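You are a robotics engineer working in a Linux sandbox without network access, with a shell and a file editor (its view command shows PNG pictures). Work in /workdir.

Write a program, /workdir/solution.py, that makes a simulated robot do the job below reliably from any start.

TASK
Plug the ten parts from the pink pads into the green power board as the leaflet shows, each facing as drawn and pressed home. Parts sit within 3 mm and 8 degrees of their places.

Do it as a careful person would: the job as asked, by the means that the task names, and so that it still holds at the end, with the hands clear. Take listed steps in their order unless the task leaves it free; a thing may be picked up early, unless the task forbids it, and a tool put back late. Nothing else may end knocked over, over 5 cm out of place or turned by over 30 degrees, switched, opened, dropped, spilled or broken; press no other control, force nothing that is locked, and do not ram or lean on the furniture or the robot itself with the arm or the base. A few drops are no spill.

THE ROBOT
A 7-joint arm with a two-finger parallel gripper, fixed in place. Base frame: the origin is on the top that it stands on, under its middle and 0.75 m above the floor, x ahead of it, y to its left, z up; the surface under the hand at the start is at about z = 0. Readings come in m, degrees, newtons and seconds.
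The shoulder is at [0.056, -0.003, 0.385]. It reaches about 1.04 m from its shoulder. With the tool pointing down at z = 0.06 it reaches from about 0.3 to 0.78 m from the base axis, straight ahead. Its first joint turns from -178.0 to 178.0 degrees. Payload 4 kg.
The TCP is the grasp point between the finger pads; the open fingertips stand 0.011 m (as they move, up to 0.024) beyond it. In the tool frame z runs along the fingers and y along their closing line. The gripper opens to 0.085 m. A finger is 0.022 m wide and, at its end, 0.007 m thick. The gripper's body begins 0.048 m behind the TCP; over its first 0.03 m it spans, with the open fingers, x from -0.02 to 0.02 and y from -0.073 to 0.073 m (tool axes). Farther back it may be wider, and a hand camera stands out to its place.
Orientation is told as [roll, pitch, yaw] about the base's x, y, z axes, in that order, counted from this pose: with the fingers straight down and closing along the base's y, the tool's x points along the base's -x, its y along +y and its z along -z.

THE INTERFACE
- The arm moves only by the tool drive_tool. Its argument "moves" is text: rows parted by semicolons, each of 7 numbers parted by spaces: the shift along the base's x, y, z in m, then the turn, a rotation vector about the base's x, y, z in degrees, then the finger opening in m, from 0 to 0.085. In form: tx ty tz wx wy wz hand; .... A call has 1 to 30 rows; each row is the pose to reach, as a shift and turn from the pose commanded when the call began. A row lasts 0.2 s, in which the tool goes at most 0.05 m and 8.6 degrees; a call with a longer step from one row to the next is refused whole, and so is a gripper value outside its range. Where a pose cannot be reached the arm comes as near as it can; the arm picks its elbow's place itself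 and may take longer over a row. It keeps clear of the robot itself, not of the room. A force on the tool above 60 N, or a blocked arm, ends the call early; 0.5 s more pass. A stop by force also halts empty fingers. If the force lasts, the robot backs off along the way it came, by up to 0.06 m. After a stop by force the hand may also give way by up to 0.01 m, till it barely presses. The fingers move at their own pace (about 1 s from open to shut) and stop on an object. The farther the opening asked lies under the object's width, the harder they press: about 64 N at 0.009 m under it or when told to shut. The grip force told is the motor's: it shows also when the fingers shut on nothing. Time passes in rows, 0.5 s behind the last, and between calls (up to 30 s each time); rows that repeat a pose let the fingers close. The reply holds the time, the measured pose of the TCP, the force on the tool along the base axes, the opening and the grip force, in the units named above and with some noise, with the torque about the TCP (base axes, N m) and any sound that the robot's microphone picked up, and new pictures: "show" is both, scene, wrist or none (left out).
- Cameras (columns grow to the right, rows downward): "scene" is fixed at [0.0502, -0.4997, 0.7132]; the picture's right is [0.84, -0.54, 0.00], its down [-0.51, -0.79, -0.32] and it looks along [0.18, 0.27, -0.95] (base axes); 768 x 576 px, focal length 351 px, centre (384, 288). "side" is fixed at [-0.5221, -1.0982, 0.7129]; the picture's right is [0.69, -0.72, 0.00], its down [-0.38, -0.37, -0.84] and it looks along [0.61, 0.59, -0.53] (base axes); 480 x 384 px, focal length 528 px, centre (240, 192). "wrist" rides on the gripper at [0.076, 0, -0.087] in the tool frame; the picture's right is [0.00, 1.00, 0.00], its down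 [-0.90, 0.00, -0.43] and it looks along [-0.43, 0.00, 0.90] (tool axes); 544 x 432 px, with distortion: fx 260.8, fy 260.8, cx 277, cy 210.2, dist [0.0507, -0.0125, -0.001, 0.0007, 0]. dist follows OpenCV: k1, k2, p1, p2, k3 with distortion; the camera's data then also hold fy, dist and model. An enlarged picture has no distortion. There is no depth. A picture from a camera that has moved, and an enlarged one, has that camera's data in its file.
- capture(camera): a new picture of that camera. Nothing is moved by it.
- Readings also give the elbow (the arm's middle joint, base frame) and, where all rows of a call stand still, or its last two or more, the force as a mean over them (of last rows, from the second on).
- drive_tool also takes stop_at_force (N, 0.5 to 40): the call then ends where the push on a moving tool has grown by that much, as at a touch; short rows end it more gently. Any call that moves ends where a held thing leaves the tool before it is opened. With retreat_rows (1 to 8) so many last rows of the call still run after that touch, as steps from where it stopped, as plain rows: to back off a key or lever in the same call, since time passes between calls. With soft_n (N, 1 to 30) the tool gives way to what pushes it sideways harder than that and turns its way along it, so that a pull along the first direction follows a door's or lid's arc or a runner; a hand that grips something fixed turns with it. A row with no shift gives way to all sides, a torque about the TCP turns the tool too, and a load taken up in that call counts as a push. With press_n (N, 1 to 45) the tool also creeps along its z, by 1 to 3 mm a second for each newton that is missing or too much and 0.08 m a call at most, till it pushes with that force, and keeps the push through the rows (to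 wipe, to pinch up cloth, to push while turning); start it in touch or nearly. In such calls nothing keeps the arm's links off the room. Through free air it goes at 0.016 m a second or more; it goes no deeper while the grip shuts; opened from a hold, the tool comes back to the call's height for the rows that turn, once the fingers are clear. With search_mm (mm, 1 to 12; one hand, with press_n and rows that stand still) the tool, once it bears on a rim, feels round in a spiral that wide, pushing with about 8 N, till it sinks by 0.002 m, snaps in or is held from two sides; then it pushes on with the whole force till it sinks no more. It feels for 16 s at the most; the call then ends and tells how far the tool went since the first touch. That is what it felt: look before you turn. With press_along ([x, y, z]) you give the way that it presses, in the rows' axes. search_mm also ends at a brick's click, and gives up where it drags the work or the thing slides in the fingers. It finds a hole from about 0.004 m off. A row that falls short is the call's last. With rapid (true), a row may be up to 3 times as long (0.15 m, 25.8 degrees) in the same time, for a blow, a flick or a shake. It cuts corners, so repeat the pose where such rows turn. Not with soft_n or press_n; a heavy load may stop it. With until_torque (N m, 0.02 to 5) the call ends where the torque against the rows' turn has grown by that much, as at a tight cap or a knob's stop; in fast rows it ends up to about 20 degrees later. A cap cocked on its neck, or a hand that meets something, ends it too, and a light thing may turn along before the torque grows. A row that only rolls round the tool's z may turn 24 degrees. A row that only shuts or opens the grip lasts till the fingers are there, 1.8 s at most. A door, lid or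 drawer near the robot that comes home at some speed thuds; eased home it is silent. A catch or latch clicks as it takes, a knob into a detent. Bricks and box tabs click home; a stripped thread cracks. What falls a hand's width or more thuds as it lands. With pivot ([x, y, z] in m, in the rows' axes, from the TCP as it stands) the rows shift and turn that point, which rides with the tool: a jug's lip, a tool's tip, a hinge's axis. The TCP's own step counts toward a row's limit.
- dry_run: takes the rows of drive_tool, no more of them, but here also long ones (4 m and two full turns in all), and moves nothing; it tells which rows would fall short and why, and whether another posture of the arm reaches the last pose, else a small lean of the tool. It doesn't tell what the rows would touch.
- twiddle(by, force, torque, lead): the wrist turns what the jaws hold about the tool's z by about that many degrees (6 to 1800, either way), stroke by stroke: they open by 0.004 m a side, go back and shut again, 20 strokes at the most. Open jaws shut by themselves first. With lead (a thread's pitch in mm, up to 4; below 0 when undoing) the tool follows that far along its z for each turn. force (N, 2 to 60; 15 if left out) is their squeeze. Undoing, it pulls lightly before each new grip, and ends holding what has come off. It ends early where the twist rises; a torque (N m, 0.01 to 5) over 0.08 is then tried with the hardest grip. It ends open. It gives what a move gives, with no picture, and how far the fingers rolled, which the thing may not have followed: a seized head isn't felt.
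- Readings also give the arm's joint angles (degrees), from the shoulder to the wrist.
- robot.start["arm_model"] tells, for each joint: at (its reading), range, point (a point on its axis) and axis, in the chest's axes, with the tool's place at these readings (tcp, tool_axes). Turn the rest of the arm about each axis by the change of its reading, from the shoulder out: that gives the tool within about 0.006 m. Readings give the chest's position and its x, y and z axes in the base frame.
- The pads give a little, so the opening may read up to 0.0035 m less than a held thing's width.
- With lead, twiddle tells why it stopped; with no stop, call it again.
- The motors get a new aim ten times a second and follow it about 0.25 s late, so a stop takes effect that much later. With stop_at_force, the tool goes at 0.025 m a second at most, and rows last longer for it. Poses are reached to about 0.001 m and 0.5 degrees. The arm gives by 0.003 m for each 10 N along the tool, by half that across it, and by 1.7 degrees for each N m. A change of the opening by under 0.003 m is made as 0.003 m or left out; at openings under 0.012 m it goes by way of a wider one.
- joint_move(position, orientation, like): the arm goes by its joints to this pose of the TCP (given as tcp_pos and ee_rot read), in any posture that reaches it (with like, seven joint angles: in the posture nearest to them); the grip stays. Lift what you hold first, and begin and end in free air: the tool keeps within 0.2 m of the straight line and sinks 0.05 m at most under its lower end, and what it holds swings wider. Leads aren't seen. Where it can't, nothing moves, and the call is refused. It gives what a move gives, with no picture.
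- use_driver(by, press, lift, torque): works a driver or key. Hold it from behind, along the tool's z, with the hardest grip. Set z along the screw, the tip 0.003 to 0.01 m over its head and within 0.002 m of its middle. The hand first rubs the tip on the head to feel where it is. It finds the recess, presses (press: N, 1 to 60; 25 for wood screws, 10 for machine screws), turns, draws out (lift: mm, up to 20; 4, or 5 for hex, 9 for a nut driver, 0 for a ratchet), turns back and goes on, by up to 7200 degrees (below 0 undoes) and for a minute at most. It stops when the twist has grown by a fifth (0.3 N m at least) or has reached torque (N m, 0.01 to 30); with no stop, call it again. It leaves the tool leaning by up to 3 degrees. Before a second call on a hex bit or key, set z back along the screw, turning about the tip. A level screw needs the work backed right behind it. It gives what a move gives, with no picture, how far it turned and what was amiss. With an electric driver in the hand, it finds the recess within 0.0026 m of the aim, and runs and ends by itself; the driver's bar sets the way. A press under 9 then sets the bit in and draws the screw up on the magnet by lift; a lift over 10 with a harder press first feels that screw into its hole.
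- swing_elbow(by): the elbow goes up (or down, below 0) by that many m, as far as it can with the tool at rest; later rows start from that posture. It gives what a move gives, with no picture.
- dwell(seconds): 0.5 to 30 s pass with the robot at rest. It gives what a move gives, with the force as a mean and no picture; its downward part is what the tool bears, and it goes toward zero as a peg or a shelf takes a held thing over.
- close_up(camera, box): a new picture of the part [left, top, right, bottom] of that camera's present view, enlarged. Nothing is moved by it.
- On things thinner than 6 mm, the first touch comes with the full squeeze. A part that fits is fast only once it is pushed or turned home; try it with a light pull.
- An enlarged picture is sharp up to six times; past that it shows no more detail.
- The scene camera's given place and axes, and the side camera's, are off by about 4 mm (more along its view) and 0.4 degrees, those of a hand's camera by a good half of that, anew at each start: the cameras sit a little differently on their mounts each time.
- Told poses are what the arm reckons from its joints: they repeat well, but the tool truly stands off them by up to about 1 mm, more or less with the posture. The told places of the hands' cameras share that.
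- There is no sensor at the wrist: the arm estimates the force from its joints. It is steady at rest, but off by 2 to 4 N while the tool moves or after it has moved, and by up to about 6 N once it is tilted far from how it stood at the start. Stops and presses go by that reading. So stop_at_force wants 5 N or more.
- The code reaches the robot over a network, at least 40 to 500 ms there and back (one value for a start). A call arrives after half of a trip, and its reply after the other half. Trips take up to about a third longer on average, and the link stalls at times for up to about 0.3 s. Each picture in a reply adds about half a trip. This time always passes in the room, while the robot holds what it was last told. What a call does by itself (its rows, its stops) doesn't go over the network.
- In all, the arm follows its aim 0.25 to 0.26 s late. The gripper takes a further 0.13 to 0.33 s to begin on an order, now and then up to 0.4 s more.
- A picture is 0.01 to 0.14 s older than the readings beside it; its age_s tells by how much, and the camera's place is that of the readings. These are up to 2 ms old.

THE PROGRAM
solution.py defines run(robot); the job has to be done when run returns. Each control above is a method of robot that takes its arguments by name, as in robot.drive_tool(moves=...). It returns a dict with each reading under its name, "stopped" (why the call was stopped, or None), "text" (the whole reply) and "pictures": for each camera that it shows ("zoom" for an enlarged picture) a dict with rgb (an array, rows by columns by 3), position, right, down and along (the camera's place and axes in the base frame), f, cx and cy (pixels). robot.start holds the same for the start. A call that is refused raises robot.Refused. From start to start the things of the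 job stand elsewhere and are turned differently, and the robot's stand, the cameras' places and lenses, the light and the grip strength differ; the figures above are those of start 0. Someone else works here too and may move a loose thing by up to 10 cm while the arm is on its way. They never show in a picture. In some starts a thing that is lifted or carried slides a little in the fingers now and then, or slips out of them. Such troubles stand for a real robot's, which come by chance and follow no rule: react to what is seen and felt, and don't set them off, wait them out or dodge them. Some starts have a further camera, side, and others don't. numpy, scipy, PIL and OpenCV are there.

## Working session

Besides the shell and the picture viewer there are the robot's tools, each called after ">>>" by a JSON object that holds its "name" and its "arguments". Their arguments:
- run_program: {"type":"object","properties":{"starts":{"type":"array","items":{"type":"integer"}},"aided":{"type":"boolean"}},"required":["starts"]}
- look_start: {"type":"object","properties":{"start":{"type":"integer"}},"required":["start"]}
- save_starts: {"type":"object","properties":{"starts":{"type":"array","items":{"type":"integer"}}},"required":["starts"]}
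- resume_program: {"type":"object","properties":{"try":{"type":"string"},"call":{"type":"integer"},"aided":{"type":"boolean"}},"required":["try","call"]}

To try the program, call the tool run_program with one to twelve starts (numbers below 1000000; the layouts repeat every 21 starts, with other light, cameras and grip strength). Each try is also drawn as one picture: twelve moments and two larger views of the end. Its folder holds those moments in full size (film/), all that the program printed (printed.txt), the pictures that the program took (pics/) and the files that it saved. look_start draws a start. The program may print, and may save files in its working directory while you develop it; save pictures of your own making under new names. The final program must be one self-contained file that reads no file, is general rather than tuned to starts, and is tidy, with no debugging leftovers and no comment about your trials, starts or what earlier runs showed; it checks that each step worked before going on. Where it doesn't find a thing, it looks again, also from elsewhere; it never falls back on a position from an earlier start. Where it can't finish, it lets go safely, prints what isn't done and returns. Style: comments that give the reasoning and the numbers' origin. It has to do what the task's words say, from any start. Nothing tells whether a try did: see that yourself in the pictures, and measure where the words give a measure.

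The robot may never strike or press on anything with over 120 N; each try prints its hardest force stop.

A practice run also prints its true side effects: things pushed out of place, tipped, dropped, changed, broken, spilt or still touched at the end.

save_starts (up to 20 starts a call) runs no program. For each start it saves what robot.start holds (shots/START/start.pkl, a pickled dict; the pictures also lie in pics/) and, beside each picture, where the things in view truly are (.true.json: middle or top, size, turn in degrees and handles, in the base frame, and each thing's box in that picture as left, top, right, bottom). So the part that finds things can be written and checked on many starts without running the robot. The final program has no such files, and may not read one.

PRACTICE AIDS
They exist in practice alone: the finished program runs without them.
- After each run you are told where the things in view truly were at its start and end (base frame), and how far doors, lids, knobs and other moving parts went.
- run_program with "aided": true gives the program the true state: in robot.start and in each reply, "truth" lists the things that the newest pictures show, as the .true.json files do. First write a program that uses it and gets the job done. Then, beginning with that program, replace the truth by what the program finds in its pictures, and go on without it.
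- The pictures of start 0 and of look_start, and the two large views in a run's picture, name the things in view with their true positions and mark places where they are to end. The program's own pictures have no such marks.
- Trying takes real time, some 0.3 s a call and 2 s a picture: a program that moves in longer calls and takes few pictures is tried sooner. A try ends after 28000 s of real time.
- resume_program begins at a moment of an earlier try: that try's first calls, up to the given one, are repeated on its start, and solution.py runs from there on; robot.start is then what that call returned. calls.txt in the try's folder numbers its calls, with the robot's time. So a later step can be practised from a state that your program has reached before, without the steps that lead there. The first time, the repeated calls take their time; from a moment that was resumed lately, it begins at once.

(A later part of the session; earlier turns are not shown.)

```bash
cd /workdir && cat src/h_bench.py
```

```text
# ----------------------------------------------------------------------------
# What is where on the bench
# ----------------------------------------------------------------------------

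BENCH = solids(((-2000, 2000), (-2000, 2000), (-50, 0)))
PLATFORM = solids(((-92, 115), (-140, 300), (0, 103)))  # that the arm stands on
# The leaflet leans back from the front edge of its foot, on two gussets that begin 60 mm from its ends.
FOOT = Shape([box(span(0, 420), span(0, 191), (0, 3), "grey")], pitch=5)
SHEET, LEANING = Shape([box(span(0, 420), (0, 3), (0, 297), "grey")], pitch=50), pose(turn(EX, -30), (0, -93, 3))
STAND = np.concatenate([FOOT.solids, solids((span(0, 300), span(0, 191), (0, 264))),
                        placed(LEANING, solids((span(0, 426), (-12, 16), (0, 300))))])
# The board with the space under its PCB, and its two capacitors.
BOARD_SOLIDS = np.concatenate([BOARD.solids, solids(
    (span(0, 200), span(0, 124), (-PCB_TOP, 0)), (span(-90, 8), span(0, 8), (0, 9)), (span(-30, 8), span(1, 8), (0, 9)))])
# Tools lie beside the row of pads and board, the taller the farther out, and then comes a shelf: (distance, height).
TOOLS_BEGIN = 115.0
CLUTTER = solids(*[((-1500, 1500), (side * out, side * 1500), (0, height)) for side in (1, -1)
                   for out, height in ((TOOLS_BEGIN, 32), (230, 95), (330, 200), (435, 1000))])
LEVEL = trust((100, 100, 0.5), (0.15, 0.15, 100))  # for things that stand flat on the bench


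@functools.cache
def resting_poses(kind):
    """The ways in which a part lies steadily on a level top at the origin, the most upright first."""
    corners, found = kind.shape.corners, []
    for plane in np.unique(ConvexHull(corners).equations.round(5), axis=0):
        down = plane[:3]
        R = turn(np.cross(down, -EZ) + 1e-6 * EX, slant(-down))
        T = pose(R, -(R @ kind.body) * [1, 1, 0] - plane[3] * EZ)
        points = carry(T, corners)
        footing = ConvexHull(points[points[:, 2] < 0.05, :2], qhull_options="QJ")
        if -footing.equations[:, 2].max() > 0.25 * carry(T, kind.body)[2]:  # it takes a tilt of 14 degrees to tip it
            found.append(T)
    return sorted(found, key=lambda T: -T[2, 2])


def settled(kind, T, seats):
    """The views tell a part's height to 2 mm only, but that of the seat, pad, bench or board under it is known."""
    corners = kind.shape.corners
    if slant(T[:3, 2]) < 6 and any(np.linalg.norm((seat - T)[:3, 3]) < 3 for seat in seats):
        return shift((SEAT_TOP - carry(T, corners[corners[:, 2] >= 0])[:, 2].min()) * EZ) @ T
    # What is seen to lie about flat lies exactly so.
    up = min((T[:3, :3] @ rest[2, :3] for rest in resting_poses(kind)), key=slant)
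    flat = about(carry(T, kind.body), turn(np.cross(up, EZ), slant(up) * (slant(up) < 5))) @ T
    levels = [0, PAD_TOP] + [PCB_TOP] * int(slant(T[:3, 2]) > 25)  # upright on the board, it may hang in a socket
    sink = min((carry(flat, corners)[:, 2].min() - level for level in levels), key=abs)
    return shift(-sink * EZ) @ flat if abs(sink) < 2.2 else T


class Part:
    """One of the ten parts: its pose, if known, and whether it is home in its socket."""

    def __init__(self, socket):
        self.socket, self.kind, self.name = socket, socket.kind, f"{socket.kind.name} ({socket.label})"
        self.T, self.home, self.snapped = None, False, False
        self.last = None  # where it was last seen or felt
        self.mistaken = []  # places where something only looked like it from afar
        self.hints = []  # how strongly, and where, its colours gathered during a search
        self.shoves = []  # from where, and which way, it has been shoved

    def is_not_at(self, place):
        return any(np.linalg.norm(place[:2] - other[:2]) < 20 for other in self.mistaken)


class Bench:
    def __init__(self, arm):
        self.arm, self.parts = arm, [Part(socket) for socket in SOCKETS]
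        self.board, self.pads, self.row, self.balance = None, [], None, np.ones(3)
        # Until the leaflet is found, the hand stays above its height everywhere.
        self.clutter, self.stand = solids(), solids(((-2000, 2000), (-2000, 2000), (0, 270)))
        self.calibrated = False
        self.doubt = False  # whether things may have been disturbed since the last survey

    def placed_parts(self, but):
        poses = ((p, self.board @ p.socket.home if p.home else p.T) for p in self.parts if p is not but)
        return [(part.kind, T) for part, T in poses if T is not None]

    def plugged(self, board):
        return [(part.kind.shape, board @ part.socket.home) for part in self.parts if part.home]

    def shapes(self, but=None):
        return ([(pad.shape, T) for pad, T in self.pads] + [(BOARD, self.board)] * (self.board is not None)
                + [(kind.shape, T) for kind, T in self.placed_parts(but)])

    def things(self, but=None):
        """The solids of all that has been measured. What the fingers need not come near is grown by 1.5 mm."""
        shunned = np.concatenate([PLATFORM, self.stand] + [placed(T, kind.solids) for kind, T in self.placed_parts(but)])
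        shunned[:, 4] += 1.5
        board = [] if self.board is None else [placed(self.board, BOARD_SOLIDS)]
        return np.concatenate([BENCH, shunned, *board] + [placed(T, pad.shape.solids) for pad, T in self.pads])

    def obstacles(self, but=None):
        return np.concatenate([self.things(but), self.clutter])

    def views(self, target, distance, width, count, but=None, load=solids(), views=()):
        """Add to the views, each from another side, until there are so many."""
        views = list(views)
        while len(views) < count:
            self.arm.face(target, distance, self.obstacles(), [v.T[:3, 3] for v in views], self.things(but), load)
            views.append(self.arm.look(target, width))
        return views

    def overviews(self, places, load=solids()):
        """Wide views from high above these places along the row, as far as the arm gets there."""
        views = []
        for along in places:
            try:
                views += self.views(carry(self.row, (along, 0, 0)), 500, 1000, 1, load=load)
            except Slipped:
                raise
            except Mishap:
                continue
        return views

    def survey(self):
        """Find the leaflet, the board, the pads and the parts on and around them."""
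        if self.row is None:
            self.find_row()
        # Looking down on both ends and on the middle of the row shows the leaflet wherever it is in the way.
        views = self.overviews((-300, -80, 80, 300))
        grid = level_grid(self.row[:3, 3], 800, 4, 3)
        pads = find_pads(views, grid)
        if len(pads) < 2:
            raise Mishap("the pads are not in sight")
        self.find_stand(views, grid)
        self.find_board(views)
        views = [self.views(T[:3, 3] + 10 * EZ, 300, 320, 2) for T in pads]
        before = [(part, part.T) for part in self.parts if not self.on_board(part)]
        self.pads = []
        for part, _ in before:
            part.T = None
        self.pads = [self.measure_pad(*found) for found in zip(pads, views)]
        self.spot(sum(views, []))
        for part, T in before:  # what lies farther off than these views show gets its close look later
            if part.T is None and T is not None and self.is_vacant(T, part):
                part.T = T
        self.doubt = False

    def is_vacant(self, T, but):
        return all(np.linalg.norm((T - other)[:3, 3]) > 12 for _, other in self.placed_parts(but))

    def on_board(self, part):
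        return part.T is not None and beyond(carry(inv(self.board), part.T[:3, 3]), BOARD.size[:2]) < 0

    def move_board(self, T):
        """What lies on the board moves with it."""
        for part in self.parts:
            if self.on_board(part):
                part.T = T @ inv(self.board) @ part.T
        self.board = T

    def find_row(self):
        """Find the two pads roughly: with the cameras as they stand, then from other places."""
        robot, grid = self.arm.robot, level_grid((0, 0), 900, 6, PAD_TOP)
        views = [View(picture) for picture in robot.start["pictures"].values()]
        start = heading(self.arm.T[:3, 3])
        for swing in (0, 35, -35, 70, -70, 105, -105, 140, -140):
            pads = [T[:3, 3] for T in find_pads(views, grid)]
            if len(pads) == 2:
                self.row = pose(turn(EZ, heading(pads[1] - pads[0])), np.mean(pads, axis=0))
                self.clutter = placed(self.row, CLUTTER)
                return
            with contextlib.suppress(Mishap):
                views += self.views(turn(EZ, start + swing) @ (450 * EX), 480, 1000, 1)
            views.append(View(robot.capture(camera="scene")["pictures"]["scene"]))
        raise Mishap("the pads are not in sight")

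    def find_stand(self, views, grid):
        """The leaflet stands beyond one end of the row and faces the reader's side, where the floor shows."""
        grey = hues(views, grid)[1]
        grey[beyond(grid - PLATFORM[0, 3], 2 * PLATFORM[0, 4, :2] + 60) < 0] = 0
        aside = carry(inv(self.row), grid)[..., 1]
        back = self.row[:3, 1] * np.subtract(*[np.nanmean(grey[np.abs(aside - y) < 60]) for y in (-230, 230)])
        for rough, score in rectangles(grey, grid, FOOT.size[:2], 10):
            along, aside, _ = np.abs(carry(inv(self.row), rough[:3, 3]))
            if score > 0.4 and along > 350 and aside < 130:  # it scores about 0.6, but so does the floor
                starts = [rough @ pose(turn(EZ, 180 * (rough[:3, 1] @ back < 0) + yaw), (0, off, 0))
                          for yaw, off in ((0, 0), (6, 0), (-6, 0), (0, 20), (0, -20))]
                T, share = max((fit(FOOT, T, views, (16, 8, 4, 2), (T, 1000 * LEVEL), [(SHEET, T @ LEANING)]) for T in starts),
                               key=lambda found: found[1])
                if share > 0.5:
                    self.stand = placed(T, STAND)
                    return
        if not self.pads:  # once it is known, it is only followed
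            raise Mishap("the leaflet is not in sight")

    def find_board(self, overviews, load=solids()):
        grid = level_grid(self.row[:3, 3], 360, 3, PCB_TOP - 4)
        candidates = rectangles(hues(overviews, grid)[1], grid, (212, 134), 4)
        for rough, _ in sorted(candidates, key=lambda c: np.linalg.norm(c[0][:3, 3] - self.row[:3, 3]) / 1000 - c[1]):
            rough = shift(PCB_TOP * EZ) @ rough
            views = self.views(rough[:3, 3], 270, 290, 2, load=load)
            # Glare beside the board can put the rough place off by 10 mm.
            starts = [rough @ pose(turn(EZ, half + yaw), (along, aside, 0))
                      for half, yaw, along, aside in itertools.product((0, 180), (-2, 2), (-6, 0, 6), range(-12, 13, 6))]
            T, share = max((fit(BOARD, T, [view], (8, 5, 3, 1.5), (T, LEVEL / 25), self.plugged(T))
                            for T in starts for view in views), key=lambda found: found[1])
            if share > 0.4:
                self.move_board(T)
                return self.measure_board(views)
        raise Mishap("the board is not in sight")

    def measure_board(self, views):
        """Fit the board; the first time also find how the camera sits, since all views must agree on it."""
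        arm = self.arm
        if not self.calibrated:
            views = self.views(self.board[:3, 3], 260, 270, 5, views=views)
        # A mount is off by about 2.5 mm and 0.25 degrees; one view is good to 0.3 mm and 0.17 degrees.
        loose = np.repeat([2.5, 0.004], 3) * (0.01 if self.calibrated else 1)

        def unknowns(x):
            return nudged(np.eye(4), x[:6]), nudged(levelled(self.board, PCB_TOP), np.r_[x[6:8], 0, 0, 0, x[8]])

        def errors(x):
            mount, board = unknowns(x)
            return np.concatenate([x[:6] / loose] + [difference(view.T @ mount @ T, board) / np.repeat([0.3, 0.003], 3)
                                                     for view, T in zip(views, seen)])

        # At first the views may differ by more than a fit reaches; each round brings them closer.
        for _ in range(1 if self.calibrated else 3):
            seen = [inv(view.T) @ fit(BOARD, self.board, [view], (6, 4, 2.5, 1.2, 0.6), others=self.plugged(self.board))[0]
                    for view in views]
            mount, self.board = unknowns(least_squares(errors, np.zeros(9), loss="soft_l1", f_scale=2).x)
            arm.camera = arm.camera @ mount
            for view in views:
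                view.T = view.T @ mount
        self.calibrated = True

    def measure_pad(self, rough, views):
        inner = carry(rough, level_grid((0, 0), 55, 3, PAD_TOP))
        self.balance = PINK / np.median([sample(view.rgb, view.project(inner)) for view in views], axis=(0, 1, 2))
        evidence = [Evidence(view, self.balance, rough[:3, 3], 0, self.shapes()) for view in views]
        options = []
        for pad, yaw in itertools.product(PADS, (0, 90, 180, 270)):
            T = rough @ pose(turn(EZ, yaw))
            T, share = fit(pad.shape, T, views, (10, 6, 3, 1.5), (T, LEVEL))
            # Empty seats tell by their edges which pad it is and how it lies, the others by the parts on them.
            ratings = [sum(e.rate(kind.shape, T @ seat) for e in evidence) for kind, seat in pad.seats]
            options.append((share + 0.15 * sum(max(right / (area + 20), 0) for right, area in ratings), pad, T))
        _, pad, T = max(options, key=lambda option: option[0])
        return pad, levelled(T, 0)

    def follow_pads(self, place):
        """Keep up with a pad near this place that has been nudged by some millimetres."""
        for index, (pad, T) in enumerate(self.pads):
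            if np.linalg.norm(T[:2, 3] - place[:2]) < 130:
                others = [(kind.shape, where) for kind, where in self.placed_parts(None)]
                now, share = fit(pad.shape, T, [self.arm.look(place, 220)], (8, 4, 2, 1), (T, LEVEL * 10), others)
                if share > 0.4 and np.linalg.norm(carry(now @ inv(T), place) - place) > 1.5:
                    self.pads[index] = pad, levelled(now, 0)

    def seats(self, kind):
        return [T @ seat for pad, T in self.pads for fitting, seat in pad.seats if fitting is kind]

    def seated(self, part, near, within):
        """Starts for a fit: the part standing either way round in each of its seats, or its socket, near a point."""
        seats = self.seats(part.kind) + [self.board @ part.socket.home] * (part.last is not None)
        poses = [T @ pose(turn(EZ, yaw)) for T in seats for yaw in (0, 180) if np.linalg.norm(T[:2, 3] - near[:2]) < within]
        return [(T, (T, trust(0.8, 2))) for T in poses]

    def among_tools(self, places):
        """Some of the tools resemble parts, so what is seen there counts for less."""
        return np.abs(carry(inv(self.row), places)[..., 1]) > TOOLS_BEGIN

    def spot(self, views, wanted=None):
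        """Look for all missing parts in wide views: in their seats, and wherever their colours gather."""
        middles = [view.on_level(view.size / 2, 13) for view in views]
        grid = level_grid(np.mean(middles, axis=0), 200 + np.ptp(middles, axis=0).max() / 2, 2, 13)
        grid[beyond(carry(inv(self.board), grid), BOARD.size[:2]) < 0, 2] = PCB_TOP + 9
        evidence = [Evidence(view, self.balance, middle, 0, self.shapes()) for view, middle in zip(views, middles)]
        # Of two like parts, the one that has not been handled has the first claim.
        for part in sorted(self.parts, key=lambda part: part.last is not None):
            if part.home or part.T is not None:
                continue
            kind, others = part.kind, self.shapes()
            heat = sum(e.heat(kind, grid) for e in evidence) * np.where(self.among_tools(grid), 0.5, 1)
            cells = [cell for cell in peaks(heat, kind.radius * 0.6, 5) if heat[cell] > 0.2 * heat.max()]
            part.hints += [(heat[cell], grid[cell]) for cell in cells]
            trials = [(T[:3, 3], [(T, prior)]) for T, prior in self.seated(part, grid[0, 0], np.inf)]
            candidates = []
            for place, starts in trials + [(grid[cell], None) for cell in cells]:
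                near = [e for e in evidence if e.view.inside(e.view.project(place))]
                if not near or part.is_not_at(place):
                    continue
                # This is a lenient test, the more so in a seat and for the part that gets the strict close look next.
                share, match = (0.3, -0.4) if starts or part is wanted else (0.45, -0.1)
                starts = starts or [(T, None) for T in guesses(kind, near, shift(place - kind.shape.middle), anyhow(7), 4)]
                found = likeliest(kind, near, starts, others, 2)
                if found.share > (0.2 if found.right > 40 else share) and found.match > match and self.rests(part, found.T):
                    candidates.append((0.5 * min(found.match, 0.6) + found.share - 0.3 * self.among_tools(place), found.T))
                    if candidates[-1][0] > 0.9:
                        break
            if candidates:
                part.T = max(candidates, key=lambda candidate: candidate[0])[1]
                for e in evidence:
                    e.leave_out(kind.shape, part.T)

    def rests(self, part, T):
        """Whether a part in this pose neither floats nor sinks into anything but a seat or a socket."""
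        body, things = placed(T, part.kind.solids), self.things(part)
        return clearance(body, things)[0] < 4 and clearance(body[:-1], things)[0] > -4

    def inspect(self, part):
        """Measure a part from close by; tells whether it still is where it was last seen."""
        kind, rough, views = part.kind, part.T, []
        part.last, others = carry(rough, kind.shape.middle), self.shapes(part)
        for count in (2, 4):  # more views where glare or a neighbour leaves the first ones in doubt
            views = self.views(part.last, 190, 3 * kind.radius, count, but=part, views=views)
            evidence = [Evidence(view, self.balance, part.last, kind.radius + 3, others) for view in views]
            starts = [(T, None) for T in [rough, *guesses(kind, evidence, rough, anyhow(4))]]
            found = likeliest(kind, evidence, starts + self.seated(part, part.last, 12), others, 24)
            if not 0.35 < found.share < 0.65 and (found.share < 0.5 or found.match > 0.1):
                break
        sure = found.share > 0.5 and found.share + found.match > 0.65 and found.area > 30 and self.rests(part, found.T)
        part.T = settled(kind, found.T, self.seats(kind)) if sure else None
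        return sure

    def locate(self, part):
        """Make sure of a part's pose: where it was, else on the pads, where it was last, and all over the work place."""
        def found(views=()):
            for _ in range(3):
                if part.T is None and views:
                    self.spot(views, part)
                if part.T is None:
                    return False
                # A part that turns up 8 mm or more from the middle of the pictures is measured once more.
                if self.inspect(part) and (np.linalg.norm(carry(part.T, part.kind.shape.middle) - part.last) < 8 or self.inspect(part)):
                    self.follow_pads(part.last)
                    return True
                part.mistaken.append(part.last)
            return False

        if not self.doubt and found():
            return
        lookouts = [] if part.last is None else [part.last * [1, 1, 0]]
        lookouts += [carry(self.row, (along, aside, 0)) for aside in (0, 130, -130) for along in (0, 210, -210)]
        part.mistaken, part.hints = [], []
        self.survey()
        if found():
            return
        for target in lookouts:
            with contextlib.suppress(Mishap):
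                if found(self.views(target + 10 * EZ, 300, 340, 2)):
                    return
        # Edge-on among other things it may pass no test from afar, so look closely where its colours gathered most.
        places = (place for _, place in sorted(part.hints, key=lambda hint: -hint[0]) if not part.is_not_at(place))
        for place in itertools.islice(places, 5):
            part.T = shift(place - part.kind.shape.middle)
            with contextlib.suppress(Mishap):
                if found():
                    return
        part.T, part.mistaken = None, []
        raise Lost(f"the {part.name} is nowhere in sight")

    def off_home(self, part, T):
        """For a pose of a part: where its pins' tips are from their home, its lean, and its turn from its facing."""
        S, tips = inv(self.board @ part.socket.home) @ T, -part.kind.plug_length * EZ
        return carry(S, tips) - tips, slant(S[:3, 2]), min(abs(heading((S @ R)[:3, 0])) for R in part.kind.turns)

    def shows_home(self, part, views):
        """Whether the views show the part within 2 mm and 5 degrees of its place; the task allows 3 and 8."""
        home = self.board @ part.socket.home
        T, share = fit(part.kind.shape, home, views, (2, 1.2, 0.6), (home, trust(0.3, 1.5)), self.shapes(part))
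        return share > 0.4 and np.linalg.norm((T - home)[:3, 3]) < 2 and angle(inv(home) @ T) < 5
```

```bash
cd /workdir && cat src/d_models.py src/a_geom.py src/a_space.py
```

```text
# ----------------------------------------------------------------------------
# The things of the job. All sizes are measured from enlarged pictures.
# ----------------------------------------------------------------------------

PITCH = 2.54  # of the pin headers
PCB_TOP, PAD_TOP, SEAT_TOP = 22.0, 6.0, 17.0  # above the bench


def pin_row(count, y):
    return [box(span(0, count * PITCH), span(y, 2.5), (0, 2.5), "black", 0.1)] + [
        box(span((i - (count - 1) / 2) * PITCH, 0.64), span(y, 0.64), (-6, 0), "gold") for i in range(count)]


class Kind:
    """A kind of part, in the axes that it has on the board and from the face that meets its socket.

    holds are the blocks that the fingers may close on, each with its axis and a cost. Gripping along
    the length is best: the part cannot tip on its pins, and the camera sees its broad side. crown
    is where a finger presses it home; tells are the colours by which it is first noticed.
    """

    def __init__(self, name, boxes, holds, crown, tells, reversible=False):
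        self.name, self.shape, self.crown, self.tells = name, Shape(boxes), np.array(crown, float), tells
        self.holds = [(axis, np.array(block, float), cost) for axis, block, cost in holds]
        self.turns = [np.eye(4), pose(turn(EZ, 180))][:1 + reversible]
        self.plug_length = -self.shape.lo[:, 2].min()
        self.radius = np.linalg.norm(self.shape.size) / 2
        volumes = (self.shape.hi - self.shape.lo).prod(1)
        self.body = volumes @ (self.shape.hi + self.shape.lo) / 2 / volumes.sum()  # about its centre of mass
        # For clearances, all the pins count as one block.
        lo, hi = self.shape.lo[self.shape.solid], self.shape.hi[self.shape.solid]
        pins = hi[:, 2] <= 0
        self.solids = solids(*np.dstack([lo[~pins], hi[~pins]]), np.c_[lo[pins].min(0), hi[pins].max(0)])
        self.topples = self.solids[-1, 4, 1] < 1  # with its pins in one line, it stands only when it is home


CONTROLLER = Kind("controller", pin_row(15, 7.62) + pin_row(15, -7.62) + [
    box((-22, 22), (-9, 9), (2.5, 4.1), "navy", 0.2),
    box((-23.6, -15.5), (-4.55, 4.55), (4.1, 8.0), "yellow", 0.6),
    box((-13.5, -10.5), (-2, 2), (4.1, 6.1), "white", 0.1),
    box((-8.5, -3.5), (-2.5, 2.5), (4.1, 5.1), "black", 0.1),
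    box((-0.5, 16.5), (-6, 6), (4.1, 7.0), "metal", 0.2)],
    holds=[(0, ((-23.7, 22), (-4, 4), (2.5, 4.1)), 0), (0, ((-22, 22), (-9, 9), (2.5, 4.1)), 2),
           (1, ((-21, 21), (-9, 9), (0, 4.1)), 3)],
    crown=(1, 0, 7), tells=("navy", "yellow"))

DISPLAY = Kind("display", pin_row(7, 11.5) + pin_row(4, -11.5) + [
    box((-17, 17), (-14, 14), (2.5, 4.1), "white", 0.2),
    box((-15.5, 15.5), (-12, 8), (4.1, 8.0), "black", 0.3),
    box((-9, 9), (9.3, 12.75), (4.1, 5.25), "yellow", 0.2)],
    holds=[(0, ((-17, 17), (-14, 14), (2.5, 4.1)), 0), (1, ((-17, 17), (-14, 14), (2.5, 4.1)), 0.5)],
    crown=(0, 0, 8), tells=("black", "white", "yellow"))

DRIVER = Kind("driver", pin_row(8, 6.35) + pin_row(8, -6.35) + [
    box((-10.2, 10.2), (-7.8, 7.8), (2.5, 4.1), "purple", 0.2),
    box((-9.9, -5.4), (-4.5, 4.5), (4.1, 7.6), "yellow", 0.4)] + [
    box((-3.5, 7.5), span(2.57 * i, 1.05), (4.1, 14.9), "metal") for i in range(-2, 3)],
    holds=[(1, ((-3.5, 7.5), (-5.7, 5.7), (4.1, 14.9)), 0), (0, ((-3.5, 7.5), (-5.7, 5.7), (4.1, 14.9)), 0.3),
           (0, ((-10.2, 10.2), (-7.8, 7.8), (0, 4.1)), 0.3), (1, ((-8, 8), (-7.8, 7.8), (0, 4.1)), 0.5)],
    crown=(2, 0, 14.9), tells=("purple", "yellow"))

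RADIO = Kind("radio", pin_row(6, 0) + [
    box((-10, 10), (0, 1.6), (2.5, 32.7), "teal", 0.2),
    box((-7.55, 7.55), (-3, 0), (6.3, 21.2), "metal", 0.2)],
    holds=[(0, ((-10, 10), (0, 1.6), (8, 28)), 0), (1, ((-7.5, 7.5), (-3, 1.6), (6.3, 21.2)), 2),
           (0, ((-7.55, 7.55), (-3, 0), (6.3, 21.2)), 3)],
    crown=(0, 0.8, 32.7), tells=("teal",))

RELAY = Kind("relay", [
    box((-10.85, 10.85), (-7.4, 7.4), (0, 24), "black", 0.7),
    box((-10.5, -6.4), (-7.62, 7.62), (13.8, 24.1), "white", 0.1),
    box((-6.4, -5.2), (-5.5, 5.5), (24, 24), "white"),
    box((-5.2, 9.5), (-4, 4), (24, 24), "text")] + [
    box(span(-7, 0.85), span(y, 3.7), (-8.1, 0), "metal") for y in (-3, 3)] + [
    box(span(x, 3.7), span(0, 0.85), (-8.1, 0), "metal") for x in (1, 6)],
    holds=[(1, ((-8, 8), (-7.5, 7.5), (3, 21)), 0), (0, ((-10.85, 10.85), (-5, 5), (3, 21)), 0),
           (2, ((-7, 7), (-2, 2), (-8, 24)), 3)],
    crown=(0, 0, 24), tells=("black", "white"))


def fuse(colour):
    return Kind(f"{colour} fuse", [
        box((-9.27, 9.27), (-1.9, 1.9), (0, 10), colour, 0.4),
        box((-9.55, 9.55), (-2.6, 2.6), (10, 12.6), colour, 0.4)] + [
        box(span(x, 5.3), span(0, 0.65), (-6.5, 0), "metal") for x in (-4.65, 4.65)],
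        holds=[(0, ((-9.55, 9.55), (-2, 2), (3, 12.5)), 0), (1, ((-7, 7), (-2.6, 2.6), (3, 12.5)), 3),
               (2, ((-7, 7), (-0.4, 0.4), (-6.3, 12.5)), 3)],
        crown=(0, 0, 12.5), tells=(colour,), reversible=True)


BLUE_FUSE, RED_FUSE = fuse("blue"), fuse("red")

PLUG = Kind("terminal plug", [
    box((-10.45, 10.45), (-6.45, 6.45), (0, 15), "green", 0.6),
    box((-9.5, 9.5), (-3, 3), (-7, 0), "green", 0.3)] + [
    box(span(x, 3.2), (-6.45, -6.45), span(6, 3.2), "black") for x in (-7.5, -2.5, 2.5, 7.5)] + [
    box((-9, 9), (-1.6, 1.6), (15, 15), "text")],
    holds=[(0, ((-10.4, 10.4), (-5, 5), (2, 14)), 0), (1, ((-8, 8), (-6.5, 6.5), (2, 14)), 0),
           (2, ((-7, 7), (-3, 3), (-7, 15)), 1)],
    crown=(0, 0, 15), tells=("green",))


class Socket:
    """A place on the board, in the board's axes: x to the reader's right, y away, z up from the PCB."""

    def __init__(self, label, kind, x, y, outline, boxes, tint="board"):
        self.label, self.kind = label, kind
        self.home = shift((x, y, max(hi[2] for _, hi, _, _ in boxes)))
        (w, h), line = np.subtract(outline, (0.2, 0.35)), 0.7
        boxes = boxes + [box(span(0, w + line), span(0, h + line), (0, 0), "white"),
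                         box(span(0, w - line), span(0, h - line), (0, 0), tint)]
        self.boxes = [(lo + (x, y, 0), hi + (x, y, 0), *rest) for lo, hi, *rest in boxes]


def headers(*rows):
    return [box(span(0, count * PITCH + 0.9), span(y, 3.25), (0, 8.5), "black", 0.1) for count, y in rows]


RELAY_BASE = [box(span(0, 22.2), span(0, 15.1), (0, 9), "grey", 0.5),
              box(span(-7, 1.5), span(0, 11), (9, 9), "black"), box(span(3.5, 10), span(0, 1.5), (9, 9), "black")]
FUSE_HOLDER = [box(span(0, 20), span(0, 6.2), (0, 9), "black", 0.3)] + [
    box(span(x, 6.9), span(0, 1.85), (9, 9), "yellow") for x in (-4.6, 4.6)]
WELL = [b for s in (1, -1) for b in (box(span(0, 19.5), span(4.05 * s, 1.6), (0, 9), "green", 0.1),
                                     box(span(10.55 * s, 1.6), span(0, 9.7), (0, 9), "green", 0.1))]

# In the leaflet's order; the fuses share a step. The parts' axes are chosen so that each faces as drawn when they match the
# board's: yellow and white ends to the left, the display's yellow strip away from the reader, the
# radio's shield and the plug's wire holes towards the reader.
SOCKETS = [Socket("MCU", CONTROLLER, -62, 30, (48, 23), headers((15, 7.62), (15, -7.62))),
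           Socket("DISPLAY", DISPLAY, -62, -28, (38, 32), headers((7, 11.5), (4, -11.5))),
           Socket("DRIVE A", DRIVER, -8, 32, (26, 21), headers((8, 6.35), (8, -6.35))),
           Socket("DRIVE B", DRIVER, -8, -28, (26, 21), headers((8, 6.35), (8, -6.35))),
           Socket("RADIO", RADIO, 34, 44, (24, 10), headers((6, 0))),
           Socket("RELAY 1", RELAY, 34, 2, (26, 19), RELAY_BASE),
           Socket("RELAY 2", RELAY, 34, -40, (26, 19), RELAY_BASE),
           Socket("10 A", RED_FUSE, 78, 42, (26, 12), FUSE_HOLDER, "red"),
           Socket("15 A", BLUE_FUSE, 78, 4, (26, 12), FUSE_HOLDER, "blue"),
           Socket("POWER", PLUG, 78, -40, (26, 15), WELL)]

BOARD = Shape([box(span(0, 200), span(0, 124), (-1.6, 0), "board"),
               box(span(0, 215.6), span(0, 137.6), (-PCB_TOP, -14.4), "black", 0.3)]
              + [b for socket in SOCKETS for b in socket.boxes], pitch=2.0)


class Pad:
    """A pink pad. Each seat is a block that holds one part upright: its kind, place and turn."""

    SEAT_SIZES = {CONTROLLER: (41, 18.5), DISPLAY: (24, 27.1), DRIVER: (22, 16.9), RADIO: (18.2, 6.6),
                  RELAY: (22, 15), BLUE_FUSE: (20, 5.8), RED_FUSE: (20, 5.8), PLUG: (24, 10.9)}

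    def __init__(self, *seats):
        self.seats = [(kind, pose(turn(EZ, yaw), (x, y, SEAT_TOP))) for kind, x, y, yaw in seats]
        boxes = [box(span(0, 150), span(0, 160), (0, PAD_TOP), "pink", 0.3)]
        for kind, T in self.seats:
            w, h = np.abs(T[:2, :2]) @ self.SEAT_SIZES[kind]
            boxes.append(box(span(T[0, 3], w), span(T[1, 3], h), (PAD_TOP, SEAT_TOP), "pink", 0.2))
            if kind is RADIO:  # it would topple without the prop under its shield
                boxes.append(box(span(T[0, 3], 15), span(T[1, 3] - 2.25, 2.1), (SEAT_TOP, SEAT_TOP + 6.3), "pink"))
        self.shape = Shape(boxes, pitch=1.5)


PADS = [Pad((CONTROLLER, -32.4, 52.1, 0), (DISPLAY, 42.1, 48.1, 90), (DRIVER, -42, -2, 90),
            (DRIVER, 42.2, -8, 0), (RADIO, 0, -55.3, 0)),
        Pad((RELAY, -42.2, 50.3, 0), (RELAY, 42.2, 50.3, 90), (BLUE_FUSE, -42.1, -3.9, 90),
            (RED_FUSE, 42.1, -3.9, 0), (PLUG, 0, -55.1, 0))]
import contextlib
import functools
import itertools

import cv2
import numpy as np
from scipy.ndimage import gaussian_filter
from scipy.optimize import least_squares
from scipy.spatial import ConvexHull
from scipy.spatial.transform import Rotation

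# ----------------------------------------------------------------------------
# Poses: 4 x 4 matrices, in mm
# ----------------------------------------------------------------------------

EX, EY, EZ = np.eye(3)


def pose(R=np.eye(3), p=(0, 0, 0)):
    T = np.eye(4)
    T[:3, :3], T[:3, 3] = R, p
    return T


def shift(p):
    return pose(p=p)


def unit(v):
    return v / np.maximum(np.linalg.norm(v, axis=-1, keepdims=True), 1e-9)


def turn(axis, degrees):
    return Rotation.from_rotvec(unit(np.asarray(axis, float)) * np.radians(degrees)).as_matrix()


def about(point, R):
    return pose(R, point - R @ point)


def rotvec(R):
    return Rotation.from_matrix(R).as_rotvec()


def angle(R):
    return np.degrees(np.arccos(np.clip((np.trace(R[:3, :3]) - 1) / 2, -1, 1)))


def inv(T):
    return pose(T[:3, :3].T, -T[:3, :3].T @ T[:3, 3])


def carry(T, points):
    return np.asarray(points, float) @ T[:3, :3].T + T[:3, 3]


def nudged(T, step):
    """T shifted by step[:3] and turned about its own origin by step[3:] (radians, outer axes)."""
    return pose(Rotation.from_rotvec(step[3:]).as_matrix() @ T[:3, :3], T[:3, 3] + step[:3])


def difference(T, T0):
    """The step that nudges T0 to T."""
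    return np.r_[T[:3, 3] - T0[:3, 3], rotvec(T[:3, :3] @ T0[:3, :3].T)]


def heading(v):
    return np.degrees(np.arctan2(v[1], v[0]))


def slant(v):
    """Degrees between a direction and straight up."""
    return np.degrees(np.arccos(np.clip(unit(v)[2], -1, 1)))


def levelled(T, z):
    return pose(turn(EZ, heading(T[:3, 0])), (*T[:2, 3], z))


def squared_up(R):
    return Rotation.from_matrix(R).as_matrix()


# ----------------------------------------------------------------------------
# Solids: turned boxes, as arrays of (three axes, middle, half sizes), for clearances
# ----------------------------------------------------------------------------

def solids(*spans):
    spans = np.sort(np.array(spans, float).reshape(-1, 3, 2), axis=2)
    return np.concatenate([np.tile(np.eye(3), (len(spans), 1, 1)), spans.mean(2)[:, None],
                           np.ptp(spans, axis=2)[:, None] / 2], axis=1)


def placed(T, boxes):
    boxes = boxes.copy()
    boxes[:, :4] = boxes[:, :4] @ T[:3, :3].T
    boxes[:, 3] += T[:3, 3]
    return boxes


def clearance(A, B, shifts=np.zeros((1, 3)), enough=12.0):
    """Least gap between the solids A, moved by each shift, and the solids B; below 0 they overlap.

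    The gap is the widest along the 15 axes that can part two boxes, and is told up to `enough`.
    """
    middle = shifts.mean(0)
    apart = A[:, None, 3] + middle - B[None, :, 3]
    outside = np.maximum(np.abs(np.einsum("abk,bik->abi", apart, B[:, :3])) - B[:, 4], 0)
    radius = np.linalg.norm(A[:, 4], axis=1) + np.linalg.norm(shifts - middle, axis=1).max()
    i, j = np.nonzero(np.linalg.norm(outside, axis=2) < radius[:, None] + enough)
    a, b = A[i], B[j]
    crossed = unit(np.cross(a[:, :3, None], b[:, None, :3]).reshape(-1, 9, 3))
    axes = np.concatenate([a[:, :3], b[:, :3], crossed], axis=1)
    depth = sum((np.abs(axes @ c[:, :3].transpose(0, 2, 1)) * c[:, None, 4]).sum(2) for c in (a, b))
    depth[np.linalg.norm(axes, axis=2) < 0.5] = np.inf
    gaps = np.abs(axes @ (a[:, 3] - b[:, 3])[..., None] + axes @ shifts.T) - depth[..., None]
    return gaps.max(1).min(0, initial=enough)


def fingertip(gap):
    """How far the tips stand beyond the TCP: each finger swings on a link 57.5 mm long."""
    return np.sqrt(57.5 ** 2 - (gap / 2 - 5.5) ** 2) - 33.3


def hand(gap):
    """Fingers, links, body, cable box, camera, vision module and wrist, in the tool frame.

    The sizes are read off square-on pictures; all but the fingers have about 4 mm to spare.
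    """
    tip, y = fingertip(gap), gap / 2
    fingers = [spans for s in (1, -1) for spans in (
        ((-11, 11), (s * y, s * (y + 7.4)), (tip - 38, tip)),
        ((-8, 8), (s * (y + 7), s * (y + 14)), (tip - 44, tip - 6)),
        ((-15, 15), (s * (y + 1), s * (y + 34)), (tip - 56, tip - 43)))]
    return solids(*fingers,
                  ((-23, 23), span(0, 2 * min(y + 49, 78)), (tip - 72, tip - 55)),
                  ((-24, 24), span(0, 132 + 0.3 * gap), (-104, tip - 70)),
                  ((-43, 43), (-46, 46), (-150, -99)),
                  ((-58, -28), (-24, 24), (-135, -81)),
                  ((60, 101), (-19, 19), (-130, -80)),
                  ((0, 88), (-54, 54), (-185, -128)),
                  ((-49, 49), (-49, 49), (-358, -150)))
```

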